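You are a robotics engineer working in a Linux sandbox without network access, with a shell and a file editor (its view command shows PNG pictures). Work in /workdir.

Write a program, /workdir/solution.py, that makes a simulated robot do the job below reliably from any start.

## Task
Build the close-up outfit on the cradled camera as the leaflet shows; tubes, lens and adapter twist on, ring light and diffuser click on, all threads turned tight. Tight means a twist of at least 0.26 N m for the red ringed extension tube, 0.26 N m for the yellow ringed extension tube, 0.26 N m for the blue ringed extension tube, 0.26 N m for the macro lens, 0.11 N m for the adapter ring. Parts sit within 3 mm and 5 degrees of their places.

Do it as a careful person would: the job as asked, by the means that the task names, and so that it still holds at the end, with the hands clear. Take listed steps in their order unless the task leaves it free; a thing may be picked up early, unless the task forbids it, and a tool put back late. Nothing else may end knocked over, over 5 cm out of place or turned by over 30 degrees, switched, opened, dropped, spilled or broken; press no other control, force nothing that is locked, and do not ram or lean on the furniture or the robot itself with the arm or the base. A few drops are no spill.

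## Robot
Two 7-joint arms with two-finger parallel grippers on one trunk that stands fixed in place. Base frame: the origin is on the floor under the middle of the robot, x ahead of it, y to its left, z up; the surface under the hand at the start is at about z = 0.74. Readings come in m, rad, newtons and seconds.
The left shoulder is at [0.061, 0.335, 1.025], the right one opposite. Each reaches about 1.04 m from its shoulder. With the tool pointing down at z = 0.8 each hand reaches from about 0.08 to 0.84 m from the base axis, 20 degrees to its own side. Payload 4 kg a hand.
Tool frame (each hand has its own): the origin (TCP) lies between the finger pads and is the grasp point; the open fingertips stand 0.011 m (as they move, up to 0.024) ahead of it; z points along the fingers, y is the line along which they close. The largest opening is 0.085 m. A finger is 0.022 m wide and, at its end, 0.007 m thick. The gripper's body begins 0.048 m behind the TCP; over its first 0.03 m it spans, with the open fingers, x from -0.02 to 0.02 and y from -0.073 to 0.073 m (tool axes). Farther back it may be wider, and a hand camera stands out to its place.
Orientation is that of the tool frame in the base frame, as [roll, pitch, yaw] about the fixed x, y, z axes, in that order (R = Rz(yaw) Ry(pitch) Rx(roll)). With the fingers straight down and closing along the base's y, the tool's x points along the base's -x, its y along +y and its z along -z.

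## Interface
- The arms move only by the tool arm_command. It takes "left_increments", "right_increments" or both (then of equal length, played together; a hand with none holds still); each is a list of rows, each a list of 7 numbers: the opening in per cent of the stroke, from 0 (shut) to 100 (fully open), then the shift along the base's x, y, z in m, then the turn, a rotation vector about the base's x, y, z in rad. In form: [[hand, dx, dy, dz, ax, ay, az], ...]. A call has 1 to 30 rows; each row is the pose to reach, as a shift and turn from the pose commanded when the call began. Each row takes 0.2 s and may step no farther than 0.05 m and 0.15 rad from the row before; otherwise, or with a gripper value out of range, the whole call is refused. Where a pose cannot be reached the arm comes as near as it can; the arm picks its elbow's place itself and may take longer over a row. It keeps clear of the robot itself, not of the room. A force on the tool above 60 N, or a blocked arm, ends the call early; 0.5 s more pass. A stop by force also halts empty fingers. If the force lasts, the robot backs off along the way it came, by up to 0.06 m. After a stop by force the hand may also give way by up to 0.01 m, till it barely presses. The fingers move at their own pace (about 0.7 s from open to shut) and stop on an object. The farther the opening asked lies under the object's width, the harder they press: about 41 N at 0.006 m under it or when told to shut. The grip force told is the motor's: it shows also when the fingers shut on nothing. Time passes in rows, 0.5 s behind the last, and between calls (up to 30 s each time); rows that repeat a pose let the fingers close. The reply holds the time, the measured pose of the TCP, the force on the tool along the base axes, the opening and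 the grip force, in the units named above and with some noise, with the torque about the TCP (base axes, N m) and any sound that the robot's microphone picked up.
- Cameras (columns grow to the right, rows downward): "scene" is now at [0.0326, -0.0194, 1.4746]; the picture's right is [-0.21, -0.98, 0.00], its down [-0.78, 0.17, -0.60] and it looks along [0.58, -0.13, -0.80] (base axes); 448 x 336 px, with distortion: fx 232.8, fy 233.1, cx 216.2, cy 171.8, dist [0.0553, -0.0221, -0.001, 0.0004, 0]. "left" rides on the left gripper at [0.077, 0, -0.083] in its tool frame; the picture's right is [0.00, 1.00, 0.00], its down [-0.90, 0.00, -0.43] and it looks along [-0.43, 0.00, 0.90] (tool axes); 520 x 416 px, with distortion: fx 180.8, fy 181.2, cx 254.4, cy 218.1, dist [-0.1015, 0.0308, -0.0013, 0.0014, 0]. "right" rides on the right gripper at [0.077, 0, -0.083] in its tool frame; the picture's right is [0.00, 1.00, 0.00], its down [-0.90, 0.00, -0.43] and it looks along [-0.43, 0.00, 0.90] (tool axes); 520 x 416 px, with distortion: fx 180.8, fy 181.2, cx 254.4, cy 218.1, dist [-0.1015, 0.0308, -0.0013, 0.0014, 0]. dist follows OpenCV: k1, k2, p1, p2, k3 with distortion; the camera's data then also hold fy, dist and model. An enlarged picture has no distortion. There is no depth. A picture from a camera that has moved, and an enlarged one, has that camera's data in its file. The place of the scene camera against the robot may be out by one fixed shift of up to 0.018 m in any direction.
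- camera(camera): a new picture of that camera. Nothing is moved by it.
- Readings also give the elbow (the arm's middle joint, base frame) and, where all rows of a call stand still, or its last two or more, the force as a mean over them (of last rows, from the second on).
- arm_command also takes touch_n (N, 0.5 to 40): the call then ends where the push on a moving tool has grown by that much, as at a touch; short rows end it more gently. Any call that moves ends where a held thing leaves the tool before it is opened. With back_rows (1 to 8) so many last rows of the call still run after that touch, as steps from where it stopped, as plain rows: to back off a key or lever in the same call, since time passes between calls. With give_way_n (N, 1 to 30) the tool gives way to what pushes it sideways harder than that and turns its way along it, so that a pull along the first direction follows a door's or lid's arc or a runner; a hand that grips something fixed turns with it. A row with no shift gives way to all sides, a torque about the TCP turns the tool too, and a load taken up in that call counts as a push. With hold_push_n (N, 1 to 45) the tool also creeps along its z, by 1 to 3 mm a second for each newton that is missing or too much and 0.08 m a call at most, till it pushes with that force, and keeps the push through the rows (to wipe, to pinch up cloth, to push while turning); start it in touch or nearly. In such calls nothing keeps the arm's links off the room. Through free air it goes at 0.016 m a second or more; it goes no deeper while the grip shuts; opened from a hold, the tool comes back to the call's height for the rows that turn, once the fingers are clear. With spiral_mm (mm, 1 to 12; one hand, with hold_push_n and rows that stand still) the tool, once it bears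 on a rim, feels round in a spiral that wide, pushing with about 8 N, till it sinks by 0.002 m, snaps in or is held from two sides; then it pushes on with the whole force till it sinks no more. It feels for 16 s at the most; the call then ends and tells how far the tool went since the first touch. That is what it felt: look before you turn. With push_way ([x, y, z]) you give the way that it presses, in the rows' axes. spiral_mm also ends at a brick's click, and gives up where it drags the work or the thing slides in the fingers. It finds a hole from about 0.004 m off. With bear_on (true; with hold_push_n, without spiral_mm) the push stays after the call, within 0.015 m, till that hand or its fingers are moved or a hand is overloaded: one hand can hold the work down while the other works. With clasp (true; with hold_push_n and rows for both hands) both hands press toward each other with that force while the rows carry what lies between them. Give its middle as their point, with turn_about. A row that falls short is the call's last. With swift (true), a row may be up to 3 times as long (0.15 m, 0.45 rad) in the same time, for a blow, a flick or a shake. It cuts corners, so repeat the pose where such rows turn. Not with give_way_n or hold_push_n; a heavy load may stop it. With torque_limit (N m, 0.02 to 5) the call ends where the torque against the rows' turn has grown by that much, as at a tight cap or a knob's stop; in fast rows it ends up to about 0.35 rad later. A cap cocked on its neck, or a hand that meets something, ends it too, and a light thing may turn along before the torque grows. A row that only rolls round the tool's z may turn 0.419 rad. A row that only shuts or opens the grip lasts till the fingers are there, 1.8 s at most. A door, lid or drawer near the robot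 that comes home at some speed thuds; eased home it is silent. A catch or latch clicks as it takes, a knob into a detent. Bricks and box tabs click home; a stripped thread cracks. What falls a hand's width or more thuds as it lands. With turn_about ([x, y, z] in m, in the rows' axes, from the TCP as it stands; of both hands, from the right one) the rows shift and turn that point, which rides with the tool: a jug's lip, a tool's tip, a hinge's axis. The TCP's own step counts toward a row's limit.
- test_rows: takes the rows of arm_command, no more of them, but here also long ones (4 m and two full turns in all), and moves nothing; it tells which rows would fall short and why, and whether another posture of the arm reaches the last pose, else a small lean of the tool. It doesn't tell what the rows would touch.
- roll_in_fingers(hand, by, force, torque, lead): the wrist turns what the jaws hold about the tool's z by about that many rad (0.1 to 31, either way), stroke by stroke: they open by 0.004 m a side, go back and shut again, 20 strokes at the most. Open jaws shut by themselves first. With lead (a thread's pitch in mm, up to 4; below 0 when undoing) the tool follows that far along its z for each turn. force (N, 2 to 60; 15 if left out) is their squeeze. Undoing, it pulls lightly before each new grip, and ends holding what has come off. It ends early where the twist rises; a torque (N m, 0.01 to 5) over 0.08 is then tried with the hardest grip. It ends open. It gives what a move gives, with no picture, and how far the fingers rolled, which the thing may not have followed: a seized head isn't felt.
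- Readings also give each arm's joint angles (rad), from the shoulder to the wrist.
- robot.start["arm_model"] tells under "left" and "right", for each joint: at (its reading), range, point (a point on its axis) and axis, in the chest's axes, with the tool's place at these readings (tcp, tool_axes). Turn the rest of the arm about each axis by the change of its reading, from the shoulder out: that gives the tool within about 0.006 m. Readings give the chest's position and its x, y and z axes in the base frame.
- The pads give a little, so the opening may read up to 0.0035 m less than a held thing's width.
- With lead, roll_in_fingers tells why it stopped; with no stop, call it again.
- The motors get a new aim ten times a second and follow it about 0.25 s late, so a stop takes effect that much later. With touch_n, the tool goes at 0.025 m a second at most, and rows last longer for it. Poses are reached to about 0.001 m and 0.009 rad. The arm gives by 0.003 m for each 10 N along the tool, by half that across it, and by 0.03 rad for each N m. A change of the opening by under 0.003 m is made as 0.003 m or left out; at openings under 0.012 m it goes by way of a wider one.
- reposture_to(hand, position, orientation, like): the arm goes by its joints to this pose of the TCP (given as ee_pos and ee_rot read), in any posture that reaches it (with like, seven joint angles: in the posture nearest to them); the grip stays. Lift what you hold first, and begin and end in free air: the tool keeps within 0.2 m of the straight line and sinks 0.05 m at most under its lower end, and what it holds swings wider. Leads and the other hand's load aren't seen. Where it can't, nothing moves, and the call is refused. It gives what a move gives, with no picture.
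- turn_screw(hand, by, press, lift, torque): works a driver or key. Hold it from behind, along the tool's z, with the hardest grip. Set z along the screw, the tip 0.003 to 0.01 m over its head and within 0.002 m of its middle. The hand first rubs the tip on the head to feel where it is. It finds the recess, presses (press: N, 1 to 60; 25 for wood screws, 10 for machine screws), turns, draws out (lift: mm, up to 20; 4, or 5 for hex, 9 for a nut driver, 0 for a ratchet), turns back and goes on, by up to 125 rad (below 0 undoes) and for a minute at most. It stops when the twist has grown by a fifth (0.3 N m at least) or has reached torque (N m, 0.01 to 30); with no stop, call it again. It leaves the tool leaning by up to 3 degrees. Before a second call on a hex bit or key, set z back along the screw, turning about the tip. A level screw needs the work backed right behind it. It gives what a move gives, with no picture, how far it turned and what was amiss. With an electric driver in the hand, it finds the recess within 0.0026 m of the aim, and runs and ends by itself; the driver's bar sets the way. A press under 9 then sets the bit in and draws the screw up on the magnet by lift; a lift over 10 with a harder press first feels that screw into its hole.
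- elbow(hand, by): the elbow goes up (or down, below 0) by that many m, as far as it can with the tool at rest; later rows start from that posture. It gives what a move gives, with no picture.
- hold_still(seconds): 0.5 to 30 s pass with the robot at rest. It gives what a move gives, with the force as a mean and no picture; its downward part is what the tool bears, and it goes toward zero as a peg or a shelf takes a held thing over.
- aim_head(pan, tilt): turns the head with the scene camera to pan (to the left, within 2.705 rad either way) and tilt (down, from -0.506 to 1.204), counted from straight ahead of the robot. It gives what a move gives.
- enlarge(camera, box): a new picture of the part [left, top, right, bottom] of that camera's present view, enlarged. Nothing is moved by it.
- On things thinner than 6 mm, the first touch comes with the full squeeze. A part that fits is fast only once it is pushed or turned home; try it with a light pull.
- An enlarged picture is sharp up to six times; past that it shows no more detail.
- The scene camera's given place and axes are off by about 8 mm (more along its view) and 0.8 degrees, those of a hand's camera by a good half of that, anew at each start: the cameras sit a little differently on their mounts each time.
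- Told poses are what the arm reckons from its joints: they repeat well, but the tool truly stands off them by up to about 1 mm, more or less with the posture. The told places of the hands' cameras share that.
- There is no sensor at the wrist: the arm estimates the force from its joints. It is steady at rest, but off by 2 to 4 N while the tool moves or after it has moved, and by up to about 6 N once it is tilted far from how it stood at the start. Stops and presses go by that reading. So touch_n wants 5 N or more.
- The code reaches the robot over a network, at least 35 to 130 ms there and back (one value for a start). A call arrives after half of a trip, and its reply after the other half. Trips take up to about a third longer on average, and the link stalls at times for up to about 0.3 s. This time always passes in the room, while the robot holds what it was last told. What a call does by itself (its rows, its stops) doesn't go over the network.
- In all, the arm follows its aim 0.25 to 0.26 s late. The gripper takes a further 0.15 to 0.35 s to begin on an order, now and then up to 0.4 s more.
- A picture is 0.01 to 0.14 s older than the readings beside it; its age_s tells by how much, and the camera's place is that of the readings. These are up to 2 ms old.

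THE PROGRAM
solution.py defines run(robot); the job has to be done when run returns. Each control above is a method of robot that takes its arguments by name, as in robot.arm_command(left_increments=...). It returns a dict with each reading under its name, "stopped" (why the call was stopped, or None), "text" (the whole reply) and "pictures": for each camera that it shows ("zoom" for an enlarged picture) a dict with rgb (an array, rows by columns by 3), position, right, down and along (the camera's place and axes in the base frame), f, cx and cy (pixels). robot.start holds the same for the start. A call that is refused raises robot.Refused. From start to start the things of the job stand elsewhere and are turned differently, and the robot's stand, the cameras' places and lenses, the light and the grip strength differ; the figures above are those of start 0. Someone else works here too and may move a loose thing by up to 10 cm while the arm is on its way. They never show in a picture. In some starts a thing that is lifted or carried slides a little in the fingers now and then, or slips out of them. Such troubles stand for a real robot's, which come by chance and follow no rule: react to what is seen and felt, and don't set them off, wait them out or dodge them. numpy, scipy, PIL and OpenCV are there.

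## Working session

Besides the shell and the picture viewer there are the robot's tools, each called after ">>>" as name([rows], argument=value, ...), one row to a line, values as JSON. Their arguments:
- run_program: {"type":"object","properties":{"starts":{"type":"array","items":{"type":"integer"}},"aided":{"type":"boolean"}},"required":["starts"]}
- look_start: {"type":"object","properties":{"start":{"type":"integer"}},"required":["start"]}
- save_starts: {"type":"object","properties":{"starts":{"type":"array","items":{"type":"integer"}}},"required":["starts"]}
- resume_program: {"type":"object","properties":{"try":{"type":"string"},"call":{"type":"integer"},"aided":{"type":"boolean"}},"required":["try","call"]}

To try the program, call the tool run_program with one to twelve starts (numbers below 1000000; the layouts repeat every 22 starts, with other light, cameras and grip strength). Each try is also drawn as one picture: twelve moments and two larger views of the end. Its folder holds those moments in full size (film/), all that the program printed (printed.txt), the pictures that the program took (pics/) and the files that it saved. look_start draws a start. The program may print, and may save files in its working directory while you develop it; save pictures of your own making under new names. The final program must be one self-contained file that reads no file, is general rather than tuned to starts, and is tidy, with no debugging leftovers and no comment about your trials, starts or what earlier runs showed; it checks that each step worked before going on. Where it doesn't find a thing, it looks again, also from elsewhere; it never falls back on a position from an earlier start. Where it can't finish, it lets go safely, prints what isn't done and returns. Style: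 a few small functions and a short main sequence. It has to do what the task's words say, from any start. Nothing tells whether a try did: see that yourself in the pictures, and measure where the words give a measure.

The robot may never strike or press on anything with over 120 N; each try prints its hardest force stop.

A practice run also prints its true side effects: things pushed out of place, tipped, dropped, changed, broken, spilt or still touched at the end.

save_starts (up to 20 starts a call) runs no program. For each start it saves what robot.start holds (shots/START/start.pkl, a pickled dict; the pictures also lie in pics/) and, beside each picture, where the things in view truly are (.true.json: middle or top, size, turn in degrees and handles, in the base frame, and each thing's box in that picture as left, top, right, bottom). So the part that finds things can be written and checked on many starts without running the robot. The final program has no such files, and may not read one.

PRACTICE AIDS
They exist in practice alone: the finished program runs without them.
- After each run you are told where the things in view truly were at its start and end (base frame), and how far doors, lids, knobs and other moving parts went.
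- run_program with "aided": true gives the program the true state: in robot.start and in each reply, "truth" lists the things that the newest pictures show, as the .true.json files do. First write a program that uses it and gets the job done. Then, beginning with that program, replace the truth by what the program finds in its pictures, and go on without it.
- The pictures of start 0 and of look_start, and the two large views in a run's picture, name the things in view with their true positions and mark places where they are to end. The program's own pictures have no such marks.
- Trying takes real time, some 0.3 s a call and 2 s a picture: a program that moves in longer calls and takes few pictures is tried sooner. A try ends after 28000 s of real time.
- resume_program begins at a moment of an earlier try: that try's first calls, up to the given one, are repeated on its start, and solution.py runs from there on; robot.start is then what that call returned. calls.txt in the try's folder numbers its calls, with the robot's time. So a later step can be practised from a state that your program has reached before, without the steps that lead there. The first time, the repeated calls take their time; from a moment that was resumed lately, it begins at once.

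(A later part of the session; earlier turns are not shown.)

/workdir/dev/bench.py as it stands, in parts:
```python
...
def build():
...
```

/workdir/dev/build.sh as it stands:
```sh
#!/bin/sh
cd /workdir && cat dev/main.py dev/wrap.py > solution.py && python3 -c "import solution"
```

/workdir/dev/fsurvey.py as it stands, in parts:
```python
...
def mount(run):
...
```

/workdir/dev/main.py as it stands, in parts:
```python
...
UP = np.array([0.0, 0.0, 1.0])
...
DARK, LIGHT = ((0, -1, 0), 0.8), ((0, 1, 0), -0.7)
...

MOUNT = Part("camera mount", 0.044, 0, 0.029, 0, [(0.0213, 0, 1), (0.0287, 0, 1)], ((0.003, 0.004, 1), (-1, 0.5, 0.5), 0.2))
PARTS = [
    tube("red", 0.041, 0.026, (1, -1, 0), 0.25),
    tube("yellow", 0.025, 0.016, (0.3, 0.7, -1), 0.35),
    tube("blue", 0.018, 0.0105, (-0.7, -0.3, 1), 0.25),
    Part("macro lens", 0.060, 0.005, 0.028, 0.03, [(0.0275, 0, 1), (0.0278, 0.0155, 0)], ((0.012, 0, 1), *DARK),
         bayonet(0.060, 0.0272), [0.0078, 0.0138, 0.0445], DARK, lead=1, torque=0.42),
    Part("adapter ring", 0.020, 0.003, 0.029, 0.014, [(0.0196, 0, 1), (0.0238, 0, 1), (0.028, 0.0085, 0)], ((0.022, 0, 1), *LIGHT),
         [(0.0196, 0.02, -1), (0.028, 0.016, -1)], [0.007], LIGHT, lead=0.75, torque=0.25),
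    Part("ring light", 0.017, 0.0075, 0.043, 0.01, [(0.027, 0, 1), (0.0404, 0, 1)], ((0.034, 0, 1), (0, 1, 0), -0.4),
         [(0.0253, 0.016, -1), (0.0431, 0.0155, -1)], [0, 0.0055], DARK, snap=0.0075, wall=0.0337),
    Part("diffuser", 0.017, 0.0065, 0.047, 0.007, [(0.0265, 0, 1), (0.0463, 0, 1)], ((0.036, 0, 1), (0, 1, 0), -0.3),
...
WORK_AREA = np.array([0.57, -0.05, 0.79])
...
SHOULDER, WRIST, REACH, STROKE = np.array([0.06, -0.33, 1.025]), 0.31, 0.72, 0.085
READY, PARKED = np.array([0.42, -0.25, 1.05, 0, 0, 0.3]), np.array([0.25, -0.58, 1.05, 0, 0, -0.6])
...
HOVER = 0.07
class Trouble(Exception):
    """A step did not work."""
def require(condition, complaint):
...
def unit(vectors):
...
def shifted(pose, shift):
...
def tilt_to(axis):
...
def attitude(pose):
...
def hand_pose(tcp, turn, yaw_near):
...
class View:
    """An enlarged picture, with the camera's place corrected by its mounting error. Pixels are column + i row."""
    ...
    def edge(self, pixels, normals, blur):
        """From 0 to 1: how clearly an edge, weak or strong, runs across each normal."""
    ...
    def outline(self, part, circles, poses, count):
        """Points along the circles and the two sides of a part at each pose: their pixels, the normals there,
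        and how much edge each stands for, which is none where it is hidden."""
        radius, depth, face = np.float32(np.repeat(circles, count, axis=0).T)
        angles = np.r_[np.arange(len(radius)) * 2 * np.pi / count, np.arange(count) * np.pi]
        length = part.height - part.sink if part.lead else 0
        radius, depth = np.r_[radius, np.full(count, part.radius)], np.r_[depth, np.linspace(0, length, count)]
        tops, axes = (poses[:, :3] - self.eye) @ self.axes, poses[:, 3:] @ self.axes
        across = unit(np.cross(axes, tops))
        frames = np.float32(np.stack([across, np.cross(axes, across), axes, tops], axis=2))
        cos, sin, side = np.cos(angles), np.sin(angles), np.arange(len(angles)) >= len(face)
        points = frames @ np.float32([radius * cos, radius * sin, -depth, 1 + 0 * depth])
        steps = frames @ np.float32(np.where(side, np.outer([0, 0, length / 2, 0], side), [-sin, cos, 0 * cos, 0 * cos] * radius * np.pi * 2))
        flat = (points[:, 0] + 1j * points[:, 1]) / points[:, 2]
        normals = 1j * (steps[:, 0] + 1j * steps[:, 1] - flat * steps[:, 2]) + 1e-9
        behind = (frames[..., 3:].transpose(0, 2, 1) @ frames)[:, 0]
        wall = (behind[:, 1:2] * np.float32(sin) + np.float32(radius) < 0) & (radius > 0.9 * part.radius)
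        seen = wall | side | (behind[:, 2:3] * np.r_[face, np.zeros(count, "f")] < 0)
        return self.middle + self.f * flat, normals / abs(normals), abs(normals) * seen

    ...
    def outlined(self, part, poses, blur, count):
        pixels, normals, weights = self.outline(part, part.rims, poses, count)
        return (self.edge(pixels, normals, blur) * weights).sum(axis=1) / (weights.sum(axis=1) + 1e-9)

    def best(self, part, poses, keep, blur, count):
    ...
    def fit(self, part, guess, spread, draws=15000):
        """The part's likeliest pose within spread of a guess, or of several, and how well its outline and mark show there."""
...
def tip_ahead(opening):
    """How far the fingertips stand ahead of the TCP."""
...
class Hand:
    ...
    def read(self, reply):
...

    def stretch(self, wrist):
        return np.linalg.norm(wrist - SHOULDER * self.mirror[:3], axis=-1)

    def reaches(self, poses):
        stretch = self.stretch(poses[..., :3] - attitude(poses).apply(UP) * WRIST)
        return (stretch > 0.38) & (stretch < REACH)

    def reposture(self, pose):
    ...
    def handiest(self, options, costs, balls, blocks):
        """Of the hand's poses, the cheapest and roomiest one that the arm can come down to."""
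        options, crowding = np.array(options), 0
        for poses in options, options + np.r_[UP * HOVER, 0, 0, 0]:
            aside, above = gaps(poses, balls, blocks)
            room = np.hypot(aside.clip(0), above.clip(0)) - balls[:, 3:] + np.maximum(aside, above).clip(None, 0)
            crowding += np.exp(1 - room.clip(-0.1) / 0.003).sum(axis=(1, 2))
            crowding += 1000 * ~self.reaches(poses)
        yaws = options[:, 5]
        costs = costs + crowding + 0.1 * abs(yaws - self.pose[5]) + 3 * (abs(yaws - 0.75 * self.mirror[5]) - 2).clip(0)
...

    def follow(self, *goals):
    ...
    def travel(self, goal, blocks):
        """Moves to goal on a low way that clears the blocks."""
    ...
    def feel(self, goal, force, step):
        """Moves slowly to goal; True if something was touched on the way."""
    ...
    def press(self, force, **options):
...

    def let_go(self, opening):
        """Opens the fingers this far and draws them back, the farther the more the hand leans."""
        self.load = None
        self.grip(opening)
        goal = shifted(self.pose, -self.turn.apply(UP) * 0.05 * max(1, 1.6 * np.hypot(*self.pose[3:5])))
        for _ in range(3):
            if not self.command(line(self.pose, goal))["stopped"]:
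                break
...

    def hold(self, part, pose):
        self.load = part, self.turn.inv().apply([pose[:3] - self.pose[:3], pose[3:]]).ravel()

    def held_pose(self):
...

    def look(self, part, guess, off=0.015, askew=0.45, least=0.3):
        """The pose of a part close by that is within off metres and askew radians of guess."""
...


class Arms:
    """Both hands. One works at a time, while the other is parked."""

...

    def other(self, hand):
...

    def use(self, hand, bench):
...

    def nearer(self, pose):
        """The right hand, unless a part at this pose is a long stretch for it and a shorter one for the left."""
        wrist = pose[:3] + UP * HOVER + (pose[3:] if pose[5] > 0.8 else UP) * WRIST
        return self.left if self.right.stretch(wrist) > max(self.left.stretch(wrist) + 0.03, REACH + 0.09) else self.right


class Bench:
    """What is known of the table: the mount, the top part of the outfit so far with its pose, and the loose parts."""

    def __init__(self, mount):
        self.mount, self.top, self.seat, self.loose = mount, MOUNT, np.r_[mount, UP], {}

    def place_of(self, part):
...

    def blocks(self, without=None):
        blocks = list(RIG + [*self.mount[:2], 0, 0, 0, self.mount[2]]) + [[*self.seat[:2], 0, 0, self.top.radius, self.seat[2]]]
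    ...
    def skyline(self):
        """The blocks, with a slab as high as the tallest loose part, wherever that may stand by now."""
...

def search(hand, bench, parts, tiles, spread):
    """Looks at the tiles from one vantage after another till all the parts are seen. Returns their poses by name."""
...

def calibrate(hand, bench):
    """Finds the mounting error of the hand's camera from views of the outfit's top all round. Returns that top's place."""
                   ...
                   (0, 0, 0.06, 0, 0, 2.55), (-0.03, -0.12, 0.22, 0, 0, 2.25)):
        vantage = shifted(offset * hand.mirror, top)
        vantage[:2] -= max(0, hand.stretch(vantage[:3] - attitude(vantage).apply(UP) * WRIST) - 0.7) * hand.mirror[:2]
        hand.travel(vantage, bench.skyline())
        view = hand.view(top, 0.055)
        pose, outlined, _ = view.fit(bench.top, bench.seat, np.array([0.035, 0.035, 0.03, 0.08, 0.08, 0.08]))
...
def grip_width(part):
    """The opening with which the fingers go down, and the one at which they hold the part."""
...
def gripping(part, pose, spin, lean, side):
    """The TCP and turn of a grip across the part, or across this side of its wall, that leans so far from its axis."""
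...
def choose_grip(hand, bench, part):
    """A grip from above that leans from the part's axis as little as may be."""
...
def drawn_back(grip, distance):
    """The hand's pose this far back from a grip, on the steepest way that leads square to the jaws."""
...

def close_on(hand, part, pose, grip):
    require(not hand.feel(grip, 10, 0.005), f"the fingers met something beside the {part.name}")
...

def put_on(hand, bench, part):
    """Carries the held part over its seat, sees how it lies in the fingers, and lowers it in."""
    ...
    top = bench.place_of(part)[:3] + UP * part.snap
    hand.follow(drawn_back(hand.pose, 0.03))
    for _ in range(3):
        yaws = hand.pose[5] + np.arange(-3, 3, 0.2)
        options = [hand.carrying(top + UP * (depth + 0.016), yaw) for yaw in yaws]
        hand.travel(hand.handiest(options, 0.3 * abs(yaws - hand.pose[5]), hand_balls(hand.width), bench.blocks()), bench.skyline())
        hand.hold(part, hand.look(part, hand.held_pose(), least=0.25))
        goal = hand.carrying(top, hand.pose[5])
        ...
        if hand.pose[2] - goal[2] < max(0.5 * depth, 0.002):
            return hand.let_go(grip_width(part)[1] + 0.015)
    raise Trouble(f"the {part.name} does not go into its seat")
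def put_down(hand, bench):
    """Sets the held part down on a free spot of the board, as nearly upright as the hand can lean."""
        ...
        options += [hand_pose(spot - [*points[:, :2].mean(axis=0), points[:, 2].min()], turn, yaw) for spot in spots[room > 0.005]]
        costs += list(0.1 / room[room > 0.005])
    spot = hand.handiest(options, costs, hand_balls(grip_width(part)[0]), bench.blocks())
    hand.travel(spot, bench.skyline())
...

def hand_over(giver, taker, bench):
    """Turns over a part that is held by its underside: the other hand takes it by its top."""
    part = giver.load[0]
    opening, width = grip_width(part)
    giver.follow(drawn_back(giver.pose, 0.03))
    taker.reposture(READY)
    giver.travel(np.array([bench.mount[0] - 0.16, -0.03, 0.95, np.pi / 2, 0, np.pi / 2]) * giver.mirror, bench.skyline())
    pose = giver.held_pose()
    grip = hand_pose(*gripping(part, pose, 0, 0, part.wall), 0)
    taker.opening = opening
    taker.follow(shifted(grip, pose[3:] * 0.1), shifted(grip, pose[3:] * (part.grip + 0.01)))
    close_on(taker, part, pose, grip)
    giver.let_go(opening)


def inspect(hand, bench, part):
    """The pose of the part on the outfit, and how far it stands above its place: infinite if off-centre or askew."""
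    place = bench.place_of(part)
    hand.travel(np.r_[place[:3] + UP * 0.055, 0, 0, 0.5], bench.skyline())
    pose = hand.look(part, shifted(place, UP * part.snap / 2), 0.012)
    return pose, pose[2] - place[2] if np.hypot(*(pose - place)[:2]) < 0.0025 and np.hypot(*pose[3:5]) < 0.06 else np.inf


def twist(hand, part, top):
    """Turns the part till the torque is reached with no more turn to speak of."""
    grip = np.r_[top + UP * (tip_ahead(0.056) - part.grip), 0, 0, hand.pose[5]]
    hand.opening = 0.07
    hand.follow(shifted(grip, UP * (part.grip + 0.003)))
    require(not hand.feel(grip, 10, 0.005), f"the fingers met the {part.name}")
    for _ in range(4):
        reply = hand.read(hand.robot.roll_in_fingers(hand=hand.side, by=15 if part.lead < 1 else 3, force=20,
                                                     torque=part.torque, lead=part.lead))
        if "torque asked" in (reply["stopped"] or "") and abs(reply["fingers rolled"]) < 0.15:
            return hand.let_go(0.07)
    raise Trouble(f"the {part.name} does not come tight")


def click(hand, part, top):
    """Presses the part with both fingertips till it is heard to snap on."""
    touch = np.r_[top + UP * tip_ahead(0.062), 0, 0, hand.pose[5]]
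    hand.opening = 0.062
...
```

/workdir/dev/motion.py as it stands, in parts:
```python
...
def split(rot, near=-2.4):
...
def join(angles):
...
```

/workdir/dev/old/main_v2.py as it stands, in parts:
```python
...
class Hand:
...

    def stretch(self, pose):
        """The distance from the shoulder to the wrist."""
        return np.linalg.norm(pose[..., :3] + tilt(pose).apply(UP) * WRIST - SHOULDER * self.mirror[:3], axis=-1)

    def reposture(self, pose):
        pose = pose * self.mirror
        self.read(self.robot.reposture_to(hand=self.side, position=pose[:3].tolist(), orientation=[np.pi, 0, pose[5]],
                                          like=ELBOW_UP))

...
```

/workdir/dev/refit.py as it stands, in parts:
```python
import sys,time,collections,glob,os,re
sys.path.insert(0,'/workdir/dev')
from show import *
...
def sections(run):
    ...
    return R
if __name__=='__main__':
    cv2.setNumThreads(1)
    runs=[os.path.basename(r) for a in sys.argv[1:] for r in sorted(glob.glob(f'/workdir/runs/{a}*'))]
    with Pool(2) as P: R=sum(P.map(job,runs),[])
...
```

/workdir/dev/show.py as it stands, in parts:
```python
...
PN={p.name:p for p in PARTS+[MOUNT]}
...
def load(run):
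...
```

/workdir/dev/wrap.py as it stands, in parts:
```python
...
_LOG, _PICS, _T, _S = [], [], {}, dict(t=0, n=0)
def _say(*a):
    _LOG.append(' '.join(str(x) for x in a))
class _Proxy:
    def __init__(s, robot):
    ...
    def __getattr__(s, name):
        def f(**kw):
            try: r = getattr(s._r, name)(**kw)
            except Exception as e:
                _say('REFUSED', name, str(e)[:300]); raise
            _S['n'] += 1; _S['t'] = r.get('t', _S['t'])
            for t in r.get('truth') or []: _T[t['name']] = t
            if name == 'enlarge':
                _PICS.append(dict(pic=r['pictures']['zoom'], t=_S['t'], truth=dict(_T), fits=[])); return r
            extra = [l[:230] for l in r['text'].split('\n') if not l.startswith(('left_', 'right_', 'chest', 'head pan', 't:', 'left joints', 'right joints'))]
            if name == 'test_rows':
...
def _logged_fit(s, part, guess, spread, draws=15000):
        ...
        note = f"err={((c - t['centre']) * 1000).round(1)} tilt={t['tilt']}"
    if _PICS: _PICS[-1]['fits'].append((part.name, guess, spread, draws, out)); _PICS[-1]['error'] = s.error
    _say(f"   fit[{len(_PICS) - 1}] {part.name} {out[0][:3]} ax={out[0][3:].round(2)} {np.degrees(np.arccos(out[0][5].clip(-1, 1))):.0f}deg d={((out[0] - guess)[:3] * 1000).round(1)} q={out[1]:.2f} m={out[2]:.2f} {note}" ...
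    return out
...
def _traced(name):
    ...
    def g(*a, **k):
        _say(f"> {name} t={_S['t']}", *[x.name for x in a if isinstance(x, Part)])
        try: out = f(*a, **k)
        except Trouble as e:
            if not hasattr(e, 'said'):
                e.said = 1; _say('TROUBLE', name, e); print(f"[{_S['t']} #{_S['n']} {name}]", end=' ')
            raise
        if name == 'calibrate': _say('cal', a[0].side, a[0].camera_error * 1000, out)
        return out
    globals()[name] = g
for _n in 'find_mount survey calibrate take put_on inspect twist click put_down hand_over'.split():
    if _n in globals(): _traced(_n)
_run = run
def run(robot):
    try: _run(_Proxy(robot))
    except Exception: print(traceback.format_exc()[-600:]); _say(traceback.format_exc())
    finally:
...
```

```bash
cd /workdir; cp dev/main.py dev/old/main_v3a.py; python3 - <<'EOF'
s=open('dev/main.py').read()
def rep(a,b):
    global s
    assert s.count(a)==1,(s.count(a),a)
    s=s.replace(a,b)
rep('"camera mount", 0.044, 0, 0.029','"camera mount", 0.044, 0.044, 0.029')
rep("length = part.height - part.sink if part.lead else 0","length = part.height - part.sink")
rep('''        pixels, normals, weights = self.outline(part, part.rims, poses, count)
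        return (self.edge(pixels, normals, blur) * weights).sum(axis=1) / (weights.sum(axis=1) + 1e-9)
''','''        """From 0 to 1: how much of the outline lies on edges, in all or in its weakest direction, whichever is less."""
        pixels, normals, weights = self.outline(part, part.rims, poses, count)
        shares = np.array([self.edge(pixels, normals, blur) * weights, weights])
        whole = shares.sum(axis=2) + [[0], [1e-9]]
        weakest = whole - abs((shares * normals ** 2).sum(axis=2))
        return np.minimum(whole[0] / whole[1], weakest[0] / weakest[1])
''')
open('dev/main.py','w').write(s)
EOF
export OMP_NUM_THREADS=1 OPENBLAS_NUM_THREADS=1; python3 dev/fallen.py 019 | grep " side 0"; time python3 dev/fsurvey.py 019_start21 020_start21 020_start3 021_start1 021_start4 021_start8
```

```text
adapter ring  side 019_start21 40 err [-0.3 -0.7 -0.7] -0 | up  0.18 1.00  inv  0.20 1.00  side* 0.34 1.00 
adapter ring  side 019_start21 41 err [-2.6 -1.6 -5.9] 1 | up  0.08 0.97  inv  0.08 0.98  side* 0.14 0.93 
adapter ring  side 019_start3 31 err [-1.1  0.1  0.3] 3 | up  0.13 0.94  inv  0.14 0.98  side* 0.21 1.00 
adapter ring  side 019_start3 32 err [ 1.1  0.8 -7.9] 2 | up  0.11 1.00  inv  0.12 0.99  side* 0.24 1.00 
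macro lens    side 019_start21 35 err [-0.9 -0.7 -1.2] 1 | up  0.18 1.00  inv  0.18 0.88  side* 0.37 0.99 
macro lens    side 019_start21 36 err [-0.6  0.2 -0.9] 0 | up  0.17 1.00  inv  0.14 0.87  side* 0.29 0.84 
macro lens    side 019_start3 26 err [-0.7 -2.8  0.6] 0 | up  0.19 1.00  inv  0.14 0.88  side* 0.30 0.87 
macro lens    side 019_start3 27 err [ 0.7 -1.7  2.3] -0 | up  0.17 1.00  inv  0.12 0.88  side* 0.31 0.88 
red tube      side 019_start21 20 err [-0.6 -1.1 -1.7] -1 | up  0.16 1.00  inv  0.16 0.68  side* 0.36 1.00 
red tube      side 019_start21 21 err [-1.2 -0.4 -1.7] 0 | up  0.20 1.00  inv  0.18 0.94  side* 0.37 1.00 
ring light    side 019_start21 45 err [ 1.4 -0.8 -1.7] -10 | up  0.08 0.32  inv  0.06 0.74  side* 0.26 0.82 
red tube inv true: 0.58 0.47 0.64 0.53
red tube side true: 0.41 0.44
      up false: 0.31red  0.31red  0.30red  0.21red  0.15red  0.00came | free: 0.00 0.00 0.00 0.00 0.5s
      inv false: 0.52yell 0.51yell 0.42yell 0.40yell 0.40blue 0.40yell | free: 0.00 0.00 0.00 0.00 0.6s
      side false: 0.32red  0.31red  0.20red  0.19- 0.18- 0.13red  | free: 0.19 0.18 0.00 0.00 0.8s
yellow tube inv true: 0.56 0.53 0.68 0.49 0.55 0.52
      up false: 0.48yell 0.48yell 0.47yell 0.44yell 0.30yell 0.21red  | free: 0.00 0.00 0.00 0.00 0.5s
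      inv false: 0.65blue 0.49blue 0.37red  0.34red  0.32red  0.22red  | free: 0.00 0.00 0.00 0.00 0.5s
      side false: 0.30yell 0.27yell 0.25yell 0.18ring 0.15ring 0.15red  | free: 0.00 0.00 0.00 0.00 0.8s
blue tube inv true: 0.49 0.66 (miss 91) (miss 80) (miss 89) (miss 89)
      up false: 0.45blue 0.24blue 0.12came 0.12came 0.12came 0.09came | free: 0.00 0.00 0.00 0.00 0.5s
      inv false: 0.52yell 0.51yell 0.49yell 0.46red  0.45yell 0.44yell | free: 0.00 0.00 0.00 0.00 0.6s
      side false: 0.19came 0.19came 0.18blue 0.18came 0.17came 0.17came | free: 0.00 0.00 0.00 0.00 0.8s
macro lens inv true: (miss 73) 0.69 0.61 0.62 0.56 0.56 (miss 74) 0.63 0.67 0.19
macro lens side true: 0.33 0.51
      up false: 0.59macr 0.57macr 0.57macr 0.57macr 0.55macr 0.54macr | free: 0.36 0.33 0.32 0.23 0.5s
      inv false: 0.59red  0.57red  0.52red  0.50red  0.46red  0.45yell | free: 0.37 0.36 0.25 0.22 0.6s
      side false: 0.29came 0.29came 0.27came 0.27came 0.27- 0.26came | free: 0.27 0.24 0.24 0.23 1.1s
adapter ring inv true: 0.64 0.78 0.78 0.58 0.78 0.46 0.48 0.74 0.46 0.72
adapter ring side true: (miss 93) 0.36
      up false: 0.56macr 0.55macr 0.55macr 0.55adap 0.51macr 0.51adap | free: 0.09 0.09 0.08 0.06 0.6s
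      inv false: 0.43blue 0.43blue 0.43diff 0.41blue 0.40came 0.39came | free: 0.14 0.12 0.09 0.07 0.5s
      side false: 0.37came 0.36came 0.36yell 0.34yell 0.33diff 0.32came | free: 0.30 0.29 0.29 0.27 0.8s
ring light inv true: 0.31 0.66 0.58 0.56 0.68 0.70 0.69 0.59 0.69 0.69 0.66 0.69
ring light side true: 0.28 0.25
      up false: 0.48diff 0.45diff 0.39diff 0.38diff 0.37diff 0.36diff | free: 0.08 0.07 0.07 0.07 0.5s
      inv false: 0.66blue 0.31blue 0.22macr 0.19ring 0.18macr 0.18came | free: 0.16 0.08 0.02 0.02 0.5s
      side false: 0.37- 0.37- 0.35- 0.34- 0.33- 0.31- | free: 0.37 0.37 0.35 0.34 1.0s
diffuser inv true: 0.70 0.66 0.72 0.68 0.67 0.62 0.68 0.64
      up false: 0.74diff 0.69diff 0.67diff 0.56diff 0.53diff 0.53diff | free:  0.5s
      inv false: 0.19red  0.18red  0.18yell 0.17macr 0.17yell 0.16adap | free:  0.5s
      side false: 0.34- 0.33- 0.31- 0.30- 0.30diff 0.29- | free: 0.34 0.33 0.31 0.30 0.8s
real	4m4.910s
user	5m46.837s
sys	0m56.114s
```

```bash
cd /workdir; cp dev/old/main_v3a.py dev/main.py; cat > dev/absent.py <<'EOF'
import sys; sys.path.insert(0,'/workdir/dev')
from refit import *
def job(run):
    L=load(run); sec=sections(run); R=[]
    for i,l in enumerate(L):
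        if sec.get(i)!='inspect': continue
        v=View(l['pic'],l['error']); name,guess,spread,draws,out=l['fits'][0]; k=[p.name for p in PARTS].index(name)
        S=np.array([.015,.015,.0105,.45,.45,.45]); p=PARTS[k]
        o=v.fit(p,np.r_[guess[:3]+UP*.007,UP],S); R.append((name,'present',o[1]*(.5+.5*o[2]),np.linalg.norm(o[0][:3]-out[0][:3])*1000))
        if k<6:
            n=PARTS[k+1]; o=v.fit(n,np.r_[out[0][:3]+UP*(n.height-n.sink+.007),UP],S); R.append((n.name,'absent',o[1]*(.5+.5*o[2]),0))
    return R
if __name__=='__main__':
    cv2.setNumThreads(1)
    runs=[os.path.basename(r) for a in sys.argv[1:] for r in sorted(glob.glob(f'/workdir/runs/{a}*'))]
    with Pool(2) as P: R=sum(P.map(job,runs),[])
    G=collections.defaultdict(list)
    for r in R: G[r[:2]].append(r[2:])
    for k in sorted(G): v=np.array(G[k]); print(k,len(v),np.percentile(v[:,0],[0,10,50,90,100]),v[:,1].max().round(1))
EOF
export OMP_NUM_THREADS=1 OPENBLAS_NUM_THREADS=1; time python3 dev/absent.py 017 018
```

```text
('adapter ring', 'absent') 30 [0.18 0.19 0.21 0.23 0.25] 0.0
('adapter ring', 'present') 28 [0.48 0.51 0.54 0.58 0.6 ] 0.2
('blue tube', 'absent') 30 [0.13 0.13 0.14 0.15 0.16] 0.0
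('blue tube', 'present') 30 [0.57 0.59 0.62 0.64 0.65] 0.2
('diffuser', 'absent') 28 [0.19 0.21 0.22 0.24 0.24] 0.0
('diffuser', 'present') 26 [0.54 0.54 0.56 0.57 0.58] 0.2
('macro lens', 'absent') 30 [0.05 0.06 0.07 0.08 0.1 ] 0.0
('macro lens', 'present') 30 [0.64 0.69 0.73 0.78 0.79] 0.1
('red tube', 'present') 30 [0.61 0.62 0.65 0.66 0.67] 0.3
('ring light', 'absent') 28 [0.1  0.1  0.12 0.13 0.14] 0.0
('ring light', 'present') 28 [0.75 0.79 0.81 0.84 0.84] 0.1
('yellow tube', 'absent') 30 [0.12 0.13 0.13 0.14 0.16] 0.0
('yellow tube', 'present') 30 [0.6  0.6  0.62 0.65 0.66] 0.2
real	1m1.667s
user	1m34.663s
sys	0m4.019s
```

```bash
cd /workdir; python3 - <<'EOF'
s=open('dev/main.py').read()
def rep(a,b):
    global s
    assert s.count(a)==1,(s.count(a),a)
    s=s.replace(a,b)
def between(a,b,new):
    global s
    i=s.index(a); j=s.index(b,i) if b else len(s)
    s=s[:i]+new+s[j:]
rep("(0.028, 0.016, -1)], [0.007], LIGHT,","(0.028, 0.016, -1)], [], LIGHT,")
rep("(0.0431, 0.0155, -1)], [0, 0.0055], DARK,","(0.0431, 0.0155, -1)], [], DARK,")
rep('''    def stretch(self, wrist):
        return np.linalg.norm(wrist - SHOULDER * self.mirror[:3], axis=-1)

    def reaches(self, poses):
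        stretch = self.stretch(poses[..., :3] - attitude(poses).apply(UP) * WRIST)
        return (stretch > 0.38) & (stretch < REACH)
''','''    def stretch(self, pose):
        """How far the wrist is from the shoulder at this pose."""
        return np.linalg.norm(pose[..., :3] - attitude(pose).apply(UP) * WRIST - SHOULDER * self.mirror[:3], axis=-1)

    def within_reach(self, pose):
        inward = unit((SHOULDER * self.mirror[:3] - pose[:3]) * [1, 1, 0])
        return shifted(pose, inward * 1.2 * max(0, self.stretch(pose) - REACH + 0.01))
''')
rep("crowding += 1000 * ~self.reaches(poses)","crowding += 1000 * ((self.stretch(poses) < 0.3) | (self.stretch(poses) > REACH))")
rep('''    def let_go(self, opening):
        """Opens the fingers this far and draws them back, the farther the more the hand leans."""
        self.load = None
        self.grip(opening)
''','''    def let_go(self, by=0.018):
        """Opens the fingers by this much and draws them back, the farther the more the hand leans."""
        self.load = None
        self.grip(min(self.width + by, STROKE))
''')
between('    def look(self','class Arms','''    def look(self, part, *guesses, off=0.015, askew=0.45, least=0.3):
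        """The pose of a part close by that is within off metres and askew radians of a guess."""
        view = self.view(guesses[0][:3] - guesses[0][3:] * part.height / 3, max(part.radius, part.height * 0.7) + off + 0.005)
        fits = [view.fit(part, guess, np.array([off, off, 0.7 * off, askew, askew, askew])) for guess in guesses]
        pose, outlined, marked = max(fits, key=lambda fit: fit[1] * (1 + fit[2]))
        require(outlined * (1 + marked) / 2 > least * (0.5 + 0.5 * abs(pose[5])), f"the {part.name} is not seen where it should be")
        return pose


''')
rep('''        wrist = pose[:3] + UP * HOVER + (pose[3:] if pose[5] > 0.8 else UP) * WRIST
        return self.left if self.right.stretch(wrist) > max(self.left.stretch(wrist) + 0.03, REACH + 0.09) else self.right
''','''        over = np.r_[pose[:3] + UP * HOVER, tilt_to(pose[3:] if pose[5] > 0.8 else UP).as_rotvec()]
        return self.left if self.right.stretch(over) > max(self.left.stretch(over) + 0.03, REACH + 0.09) else self.right
''')
rep('''the top part of the outfit so far with its pose, and the loose parts."""''','''the outfit's top part with its pose, the loose parts, and where one was missed."""''')
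rep("self.mount, self.top, self.seat, self.loose = mount, MOUNT, np.r_[mount, UP], {}","self.mount, self.top, self.seat, self.loose, self.missed = mount, MOUNT, np.r_[mount, UP], {}, []")
rep('''    def blocks(self, without=None):''','''    def proud(self, part):
        """How far the part stands above its place on the outfit: infinite if it is elsewhere or askew."""
        off = self.loose.get(part.name, np.inf) - self.place_of(part)
        return abs(off[2]) if np.hypot(*off[:2]) < 0.0025 and np.linalg.norm(off[3:]) < 0.06 else np.inf

    def blocks(self, without=None):''')
between('def search','def calibrate','''def stances(part, spot, fallen):
    """Guesses at a part about this spot of the table: upright, and for one that may have fallen, upside down or on its side."""
    yield np.r_[spot + UP * part.height, UP]
    if fallen and part.underside:
        yield np.r_[spot + UP * 0.004, -UP]
    if fallen and part.bands:
        yield [[*spot + UP * part.radius, np.cos(way), np.sin(way), 0] for way in np.arange(16) * np.pi / 8]


def search(hand, bench, parts, tiles, spread):
    """Looks at the tiles from one vantage after another till all the parts are seen, the first at least. Returns poses by name."""
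    seen = []
    for x, y in ((0, 0.08), (0, -0.12), (-0.18, 0), (0.06, -0.02), (-0.1, 0.32), (-0.1, -0.35)):
        middle = bench.mount + [x, y, 0]
        hand.travel(hand.within_reach(np.r_[middle + [-0.1, 0, 0.25], 0, -0.25, 0]), bench.skyline())
        for tile in middle + tiles:
            view = hand.view(tile, 0.19)
            for part in parts:
                for guess in stances(part, tile, part is parts[0]):
                    pose, outlined, marked = view.fit(part, guess, spread, 60000)
                    misses = sum(np.linalg.norm(pose[:3] - place) < 0.012 for place in bench.missed)
                    seen.append((outlined * marked * 0.75 ** misses, part, pose))
        found, sure, taken = {}, 0, [] if MOUNT in parts else [(bench.top, bench.seat)]
        for merit, part, pose in sorted(seen, key=lambda sighting: -sighting[0]):
            free = all(np.hypot(*(pose - other)[:2]) > 0.7 * (part.radius + thing.radius) for thing, other in taken)
            if free and part.name not in found and merit > (0.2 if part is parts[0] else 0.4):
                found[part.name], sure = pose, sure + (merit > 0.42)
                taken.append((part, pose))
        if sure == len(parts):
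            break
    require(parts[0].name in found, f"the {parts[0].name} was not found")
    return found


def find_mount(hand):
    tiles = [[0, y, -MOUNT.height] for y in (-0.17, 0.11)]
    found = search(hand, Bench(WORK_AREA), [MOUNT], tiles, np.array([0.16, 0.16, 0.02, 0.05, 0.05, 0.05]))
    return calibrate(hand, Bench(found[MOUNT.name][:3]))


def survey(hand, bench, parts):
    tiles = [[x, y, -0.046] for x in (-0.08, 0.18) for y in (-0.22, 0.16)]
    bench.loose = search(hand, bench, parts, tiles, np.array([0.14, 0.2, 0.008, 0.45, 0.45, 0.2]))


''')
rep('''        vantage = shifted(offset * hand.mirror, top)
        vantage[:2] -= max(0, hand.stretch(vantage[:3] - attitude(vantage).apply(UP) * WRIST) - 0.7) * hand.mirror[:2]
        hand.travel(vantage, bench.skyline())
''','''        hand.travel(hand.within_reach(shifted(offset * hand.mirror, top)), bench.skyline())
''')
between('def close_on','def put_on','''def close_on(hand, part, grip):
    require(not hand.feel(grip, 10, 0.005), f"the fingers met something beside the {part.name}")
    hand.grip(0)
    require((0.002 if part.wall else 0.05) < hand.width < grip_width(part)[1] + 0.006, f"the {part.name} is not in the fingers")


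def take(hand, bench, part):
    """Grips the part where close looks show it, and lifts it."""
    pose, grip = bench.loose[part.name], choose_grip(hand, bench, part)
    jaws = attitude(grip).apply([0, 1, 0])
    aside = (pose[:3] - grip[:3]) @ jaws + 0.055 * np.sign(jaws[2] + 1e-9)
    hand.travel(hand.within_reach(shifted(drawn_back(grip, HOVER), jaws * aside)), bench.skyline())
    pose = bench.loose[part.name] = hand.look(part, pose, np.r_[pose[:3] - pose[3:] * part.height, -pose[3:]])
    if np.hypot(*pose[3:5]) < 0.05:
        pose[3:] = UP * np.sign(pose[5])
    grip = choose_grip(hand, bench, part)
    hand.opening = grip_width(part)[0]
    hand.travel(drawn_back(grip, HOVER), bench.blocks())
    hand.follow(drawn_back(grip, part.grip + 0.012))
    hand.look(part, pose, off=0.006, askew=0.1, least=0.2)
    close_on(hand, part, grip)
    held = hand.holding(part, pose)
    require(not hand.feel(drawn_back(hand.pose, 0.03), 20, 0.005), f"the {part.name} does not come up")
    hand.load = held
    del bench.loose[part.name]


''')
rep('''    def hold(self, part, pose):
        self.load = part, self''','''    def holding(self, part, pose):
        """The load that a part at this pose makes."""
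        return part, self''')
rep('''    hand.follow(drawn_back(hand.pose, 0.03))
    for _ in range(3):
        yaws''','''    for _ in range(3):
        yaws''')
rep("hand.hold(part, hand.look(part, hand.held_pose(), least=0.25))","hand.load = hand.holding(part, hand.look(part, hand.held_pose(), least=0.25))")
rep("return hand.let_go(grip_width(part)[1] + 0.015)","return hand.let_go()")
rep("        costs += list(0.1 / room[room > 0.005])\n","        costs += list((0.1 / room + 15 * np.linalg.norm(spots - SHOULDER, axis=1))[room > 0.005])\n")
between('def hand_over',None,'''def hand_over(giver, taker, bench):
    """Turns over a part that is held by its underside: the other hand takes it by its top."""
    part = giver.load[0]
    taker.reposture(READY)
    giver.load = giver.holding(part, giver.look(part, giver.held_pose(), least=0.2))
    giver.travel(np.array([bench.mount[0] - 0.16, -0.03, 0.95, np.pi / 2, 0, np.pi / 2]) * giver.mirror, bench.skyline())
    pose = giver.held_pose()
    grip = hand_pose(*gripping(part, pose, 0, 0, part.wall), 0)
    taker.opening = grip_width(part)[0]
    taker.follow(shifted(grip, pose[3:] * 0.1), shifted(grip, pose[3:] * (part.grip + 0.01)))
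    close_on(taker, part, grip)
    taker.load, giver.load = taker.holding(part, pose), None


def empty_hands(arms, bench):
    """Draws back the empty hands, and puts down what a hand still holds."""
    for hand in sorted((arms.left, arms.right), key=lambda hand: bool(hand.load)):
        if hand.load:
            hand.grip(0)
            if hand.width > 0.002:
                put_down(arms.use(hand, bench), bench)
        if not hand.parked:
            hand.let_go()


def inspect(arms, bench, part):
    """Looks how the part sits on the outfit."""
    place = bench.loose[part.name] = bench.place_of(part)
    try:
        arms.use(arms.right, bench).travel(np.r_[place[:3] + UP * 0.055, 0, 0, 0.5], bench.skyline())
    finally:
        del bench.loose[part.name]
    bench.loose[part.name] = arms.right.look(part, shifted(place, UP * 0.007), least=0.35)


def twist(hand, part, top):
    """Turns the part till the torque is reached with no more turn to speak of."""
    grip = np.r_[top + UP * (tip_ahead(0.056) - part.grip), 0, 0, hand.pose[5]]
    hand.opening = 0.07
    hand.follow(shifted(grip, UP * (part.grip + 0.003)))
    require(not hand.feel(grip, 10, 0.005), f"the fingers met the {part.name}")
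    for _ in range(4):
        reply = hand.read(hand.robot.roll_in_fingers(hand=hand.side, by=15 if part.lead < 1 else 3, force=20,
                                                     torque=part.torque, lead=part.lead))
        if "torque asked" in (reply["stopped"] or "") and abs(reply["fingers rolled"]) < 0.15:
            return hand.let_go(0.006)
    raise Trouble(f"the {part.name} does not come tight")


def click(hand, part, top):
    """Presses the part with both fingertips till it is heard to snap on."""
    touch = np.r_[top + UP * tip_ahead(0.062), 0, 0, hand.pose[5]]
    hand.opening = 0.062
    hand.follow(shifted(touch, UP * 0.005))
    hand.feel(shifted(touch, -UP * 0.005), 6, 0.002)
    for force in 14, 20, 26, 32, 38:
        if not hand.snapped:
            hand.press(force)
    require(hand.snapped, f"the {part.name} does not click on")
    hand.let_go(0)


def fetch(arms, bench, part):
    """Brings the part to its seat. One that has fallen over is stood upright instead."""
    if part.name not in bench.loose:
        survey(arms.use(arms.right, bench), bench, PARTS[PARTS.index(part):])
    hand = arms.use(arms.nearer(bench.loose[part.name]), bench)
    bench.missed.append(bench.loose[part.name][:3])
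    take(hand, bench, part)
    bench.missed.clear()
    upright = hand.held_pose()[5]
    if upright < -0.5:
        hand_over(hand, arms.other(hand), bench)
    require(upright > 0.8, f"the {part.name} had fallen over")
    put_on(hand, bench, part)


def add(arms, bench, part):
    """Adds the part to the outfit, starting from wherever it is, and sees that it ends in its place."""
    if bench.proud(part) > part.snap + 0.003:
        attempt(arms, bench, fetch, arms, bench, part)
        inspect(arms, bench, part)
        require(bench.proud(part) < part.snap + 0.003, f"the {part.name} does not sit right")
    fast = attempt(arms, bench, twist if part.torque else click, arms.right, part, bench.loose[part.name][:3])
    inspect(arms, bench, part)
    require(fast and bench.proud(part) < 0.003, f"the {part.name} is not fast in its place")
    bench.top, bench.seat, arms.right.snapped = part, np.r_[bench.loose.pop(part.name)[:3], UP], False


def attempt(arms, bench, step, *arguments):
    """Tells whether the step worked. If not, it leaves the hands empty and clear."""
    try:
        step(*arguments)
        return True
    except Trouble as trouble:
        print(trouble)
        persist(empty_hands, arms, bench)
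        return False


def persist(step, *arguments):
    for tries_left in reversed(range(12)):
        try:
            return step(*arguments)
        except Trouble as trouble:
            if not tries_left:
                raise
            print(f"{trouble}; trying again")


def run(robot):
    left_to_do = [part.name for part in PARTS]
    try:
        arms = Arms(robot)
        bench = Bench(persist(find_mount, arms.right))
        for part in PARTS:
            persist(add, arms, bench, part)
            left_to_do.remove(part.name)
        arms.right.travel(READY, bench.skyline())
    except (Trouble, robot.Refused) as trouble:
        print(f"Stopped: {trouble}. Not done: {', '.join(left_to_do) or 'drawing the hand back'}.")
''')
open('dev/main.py','w').write(s)
EOF
cat > dev/flipchk.py <<'EOF'
import sys; sys.path.insert(0,'/workdir/dev')
from refit import *
def job(run):
    L=load(run); sec=sections(run); R=[]
    for i,l in enumerate(L):
        if sec.get(i)!='take': continue
        v=View(l['pic'],l['error']); name,g,spread,draws,out=l['fits'][0]; p=PN[name]
        if out[1]<.3: continue
        S=np.array([.015,.015,.0105,.45,.45,.45])
        a=v.fit(p,g,S); b=v.fit(p,np.r_[g[:3]-g[3:]*p.height,-g[3:]],S); R.append((name,a[1]*(1+a[2])/2,b[1]*(1+b[2])/2))
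    return R
if __name__=='__main__':
    cv2.setNumThreads(1)
    runs=[os.path.basename(r) for a in sys.argv[1:] for r in sorted(glob.glob(f'/workdir/runs/{a}*'))]
    with Pool(2) as P: R=sum(P.map(job,runs),[])
    G=collections.defaultdict(list)
    for r in R: G[r[0]].append(r[1:])
    for k in sorted(G): v=np.array(G[k]); print(k,len(v),'up',np.percentile(v[:,0],[0,50]),'flip',np.percentile(v[:,1],[50,100]),'ratio',np.sort(v[:,1]/v[:,0])[-4:])
EOF
export OMP_NUM_THREADS=1 OPENBLAS_NUM_THREADS=1; time python3 dev/flipchk.py 017 018
```

```text
adapter ring 38 up [0.5  0.58] flip [0.4  0.65] ratio [0.9  0.93 1.03 1.04]
blue tube 35 up [0.33 0.62] flip [0.2  0.26] ratio [0.44 0.45 0.47 0.6 ]
diffuser 26 up [0.53 0.69] flip [0.31 0.36] ratio [0.45 0.45 0.47 0.48]
macro lens 33 up [0.38 0.73] flip [0.39 0.44] ratio [0.58 0.58 0.59 0.66]
red tube 34 up [0.51 0.58] flip [0.19 0.23] ratio [0.41 0.41 0.41 0.42]
ring light 32 up [0.61 0.73] flip [0.2  0.36] ratio [0.34 0.34 0.37 0.58]
yellow tube 37 up [0.44 0.58] flip [0.2  0.37] ratio [0.47 0.47 0.49 0.67]
real	1m15.795s
user	1m58.937s
sys	0m5.002s
```

```bash
cd /workdir; cat > /tmp/l.py <<'EOF'
import sys; sys.path.insert(0,'/workdir/dev')
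from refit import *
p0=PN['adapter ring']
V=[p0, p0._replace(underside=[(.0196,.02,-1),(.028,.016,-1),(.0227,.02,-1)]), p0._replace(underside=[(.0196,.02,-1),(.028,.0163,-1),(.0227,.02,-1),(.0283,.0085,0)]), p0._replace(underside=[(.0196,.02,-1),(.028,.0163,-1),(.0283,.0085,0)])]
S=np.array([.015,.015,.0105,.45,.45,.45])
def job(run):
    L=load(run); sec=sections(run); R=[]
    for i,l in enumerate(L):
        t=l['truth'].get('adapter ring')
        if not t or l['pic']['f']<400: continue
        v=View(l['pic'],l['error']); c0=np.array(t['centre']); c=(c0-v.eye)@v.axes
        if np.hypot(*(v.f*c[:2]/c[2]+[v.middle.real-260,v.middle.imag-208]))>25 or c[2]>.25 or c0[2]>.77 or 45<t['tilt']<135: continue
        a=v.fit(p0,np.r_[c0+UP*.01,UP],S); bs=[v.fit(p,np.r_[c0-UP*.01,-UP],S) for p in V]
        R.append((t['tilt']>90,a[1],np.degrees(np.arccos(a[0][5])),np.degrees(np.arccos(-bs[0][0][5])),*[b[1]/a[1] for b in bs]))
    return R
if __name__=='__main__':
    cv2.setNumThreads(1)
    runs=[os.path.basename(r) for a in '017 018 020 021'.split() for r in sorted(glob.glob(f'/workdir/runs/{a}*'))]
    with Pool(2) as P: R=np.array(sum(P.map(job,runs),[]))
    for k in 0,1:
        r=R[R[:,0]==k]; print(len(r)); print(np.percentile(r[:,1:],[0,10,50,90,100],axis=0))
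EOF
export OMP_NUM_THREADS=1 OPENBLAS_NUM_THREADS=1; python3 /tmp/l.py
```

```text
19
[[0.53 0.03 1.02 0.49 0.36 0.39 0.45]
 [0.54 0.12 1.68 0.54 0.42 0.45 0.55]
 [0.59 0.3  3.53 0.65 0.56 0.59 0.62]
 [0.71 0.68 7.58 0.79 0.61 0.67 0.74]
 [0.74 0.98 8.68 0.9  0.64 0.69 0.76]]
11
[[0.34 0.36 0.14 1.44 1.17 1.11 1.35]
 [0.35 0.76 0.26 1.53 1.23 1.15 1.37]
 [0.37 1.71 0.55 1.69 1.43 1.37 1.56]
 [0.42 2.33 0.64 2.01 1.69 1.53 1.73]
 [0.43 2.78 0.9  2.1  1.82 1.68 1.89]]
```

```bash
cd /workdir; python3 - <<'EOF'
s=open('dev/main.py').read()
s=s.replace("[(0.0196, 0.02, -1), (0.028, 0.016, -1)]","[(0.0196, 0.02, -1), (0.0227, 0.02, -1), (0.028, 0.016, -1)]")
open('dev/main.py','w').write(s)
s=open('dev/wrap.py').read()
s=s.replace("""        def f(**kw):
            try: r""","""        def f(**kw):
            dropped = False
            if name == 'arm_command' and _S.get('drop') and len(kw) == 1:
                key, rows = next(iter(kw.items()))
                if len(rows) > 3:
                    rows = [list(r) for r in rows[:_RND.integers(3, len(rows) + 1)]]
                    for row in rows[-3:]: row[0] = _S['drop']
                    kw = {key: rows}; dropped = True; _S['drop'] = 0
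            try: r""")
s=s.replace("""            _S['n'] += 1;""","""            if dropped: r = dict(r, stopped='test drop')
            _S['n'] += 1;""")
s=s.replace("""        try: out = f(*a, **k)
""","""        if name == 'put_on' and a[2].name not in _S and _RND.random() < _DROPS:
            _S['drop'] = (a[0].width + 0.012) / STROKE * 100
        if name == 'put_on': _S[a[2].name] = 1
        try: out = f(*a, **k)
""")
s=s.replace("""        if name == 'calibrate':""","""        if name == 'survey' and len(_PICS) > 20 and _T:
            t = _T.get(_KEY[a[2][0].name]); pose = a[1].loose[a[2][0].name]; c = pose[:3] - pose[3:] * a[2][0].height / 2
            if t: _say('SURVEY', a[2][0].name, 'true', np.array(t['centre']) - a[1].mount, t['tilt'], 'err', ((c - t['centre']) * 1000).round(), round(np.degrees(np.arccos(pose[5]))))
        if name == 'calibrate':""")
s=s.replace("def run(robot):\n","def run(robot):\n    global _RND; _RND = np.random.default_rng(int(robot.start['pictures']['scene']['rgb'].sum()) + _SEED)\n")
s=s.replace("class _Proxy:","""_DROPS, _SEED = 0, 0
_KEY = dict(zip([p.name for p in PARTS], ('red ringed extension tube', 'yellow ringed extension tube', 'blue ringed extension tube', 'macro lens', 'adapter ring', 'ring light', 'diffuser ring')))
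class _Proxy:""")
s=s.replace("""_say('TROUBLE', name, e); print(f"[{_S['t']} #{_S['n']} {name}]", end=' ')""","""_say('TROUBLE', name, e, f"t={_S['t']} #{_S['n']}")""")
s=s.replace("""    finally:
        print('end t', _S['t'])""","""    finally:
        _print('end t', _S['t'], 'troubles', sum(l.startswith('TROUBLE') for l in _LOG), *[l for l in _LOG if l.startswith('PRINT Stopped')])""")
s=s.replace("_run = run\n","_run = run\n_print = print\ndef print(*a, **k): _say('PRINT', *a)\n")
s=s.replace("except Exception: print(","except Exception: _print(")
s=s.replace("guess, spread, draws, out)); ","np.resize(guess, 6), spread, draws, out)); ").replace("(out[0] - guess)[:3]","(out[0] - np.resize(guess, 6))[:3]")
s=s.replace("put_down hand_over","put_down hand_over empty_hands")
open('dev/wrap.py','w').write(s)
open('dev/build.sh','w').write('''#!/bin/sh
cd /workdir && cat dev/main.py dev/wrap.py > solution.py && echo "_DROPS, _SEED = ${1:-0}, ${2:-0}" >> solution.py && python3 -c "import solution"
''')
EOF
sh dev/build.sh 0.5; cat > dev/ev.py <<'EOF'
import sys,glob,re
for a in sys.argv[1:]:
    for f in sorted(glob.glob(f'/workdir/runs/{a}*/log.txt')):
        print(f.split('/')[-2]); out=[]
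        for l in open(f):
            l=re.sub(r' +',' ',l.strip()).replace('[ ','[')
            if l.startswith(('TROUBLE','SURVEY','REFUSED','PRINT Stopped','Traceback','> hand_over','> put_down')): print('  ',l.replace('TROUBLE','!').replace(' is not seen where it should be',' unseen')[:170])
EOF
```

```text
(no output)
```

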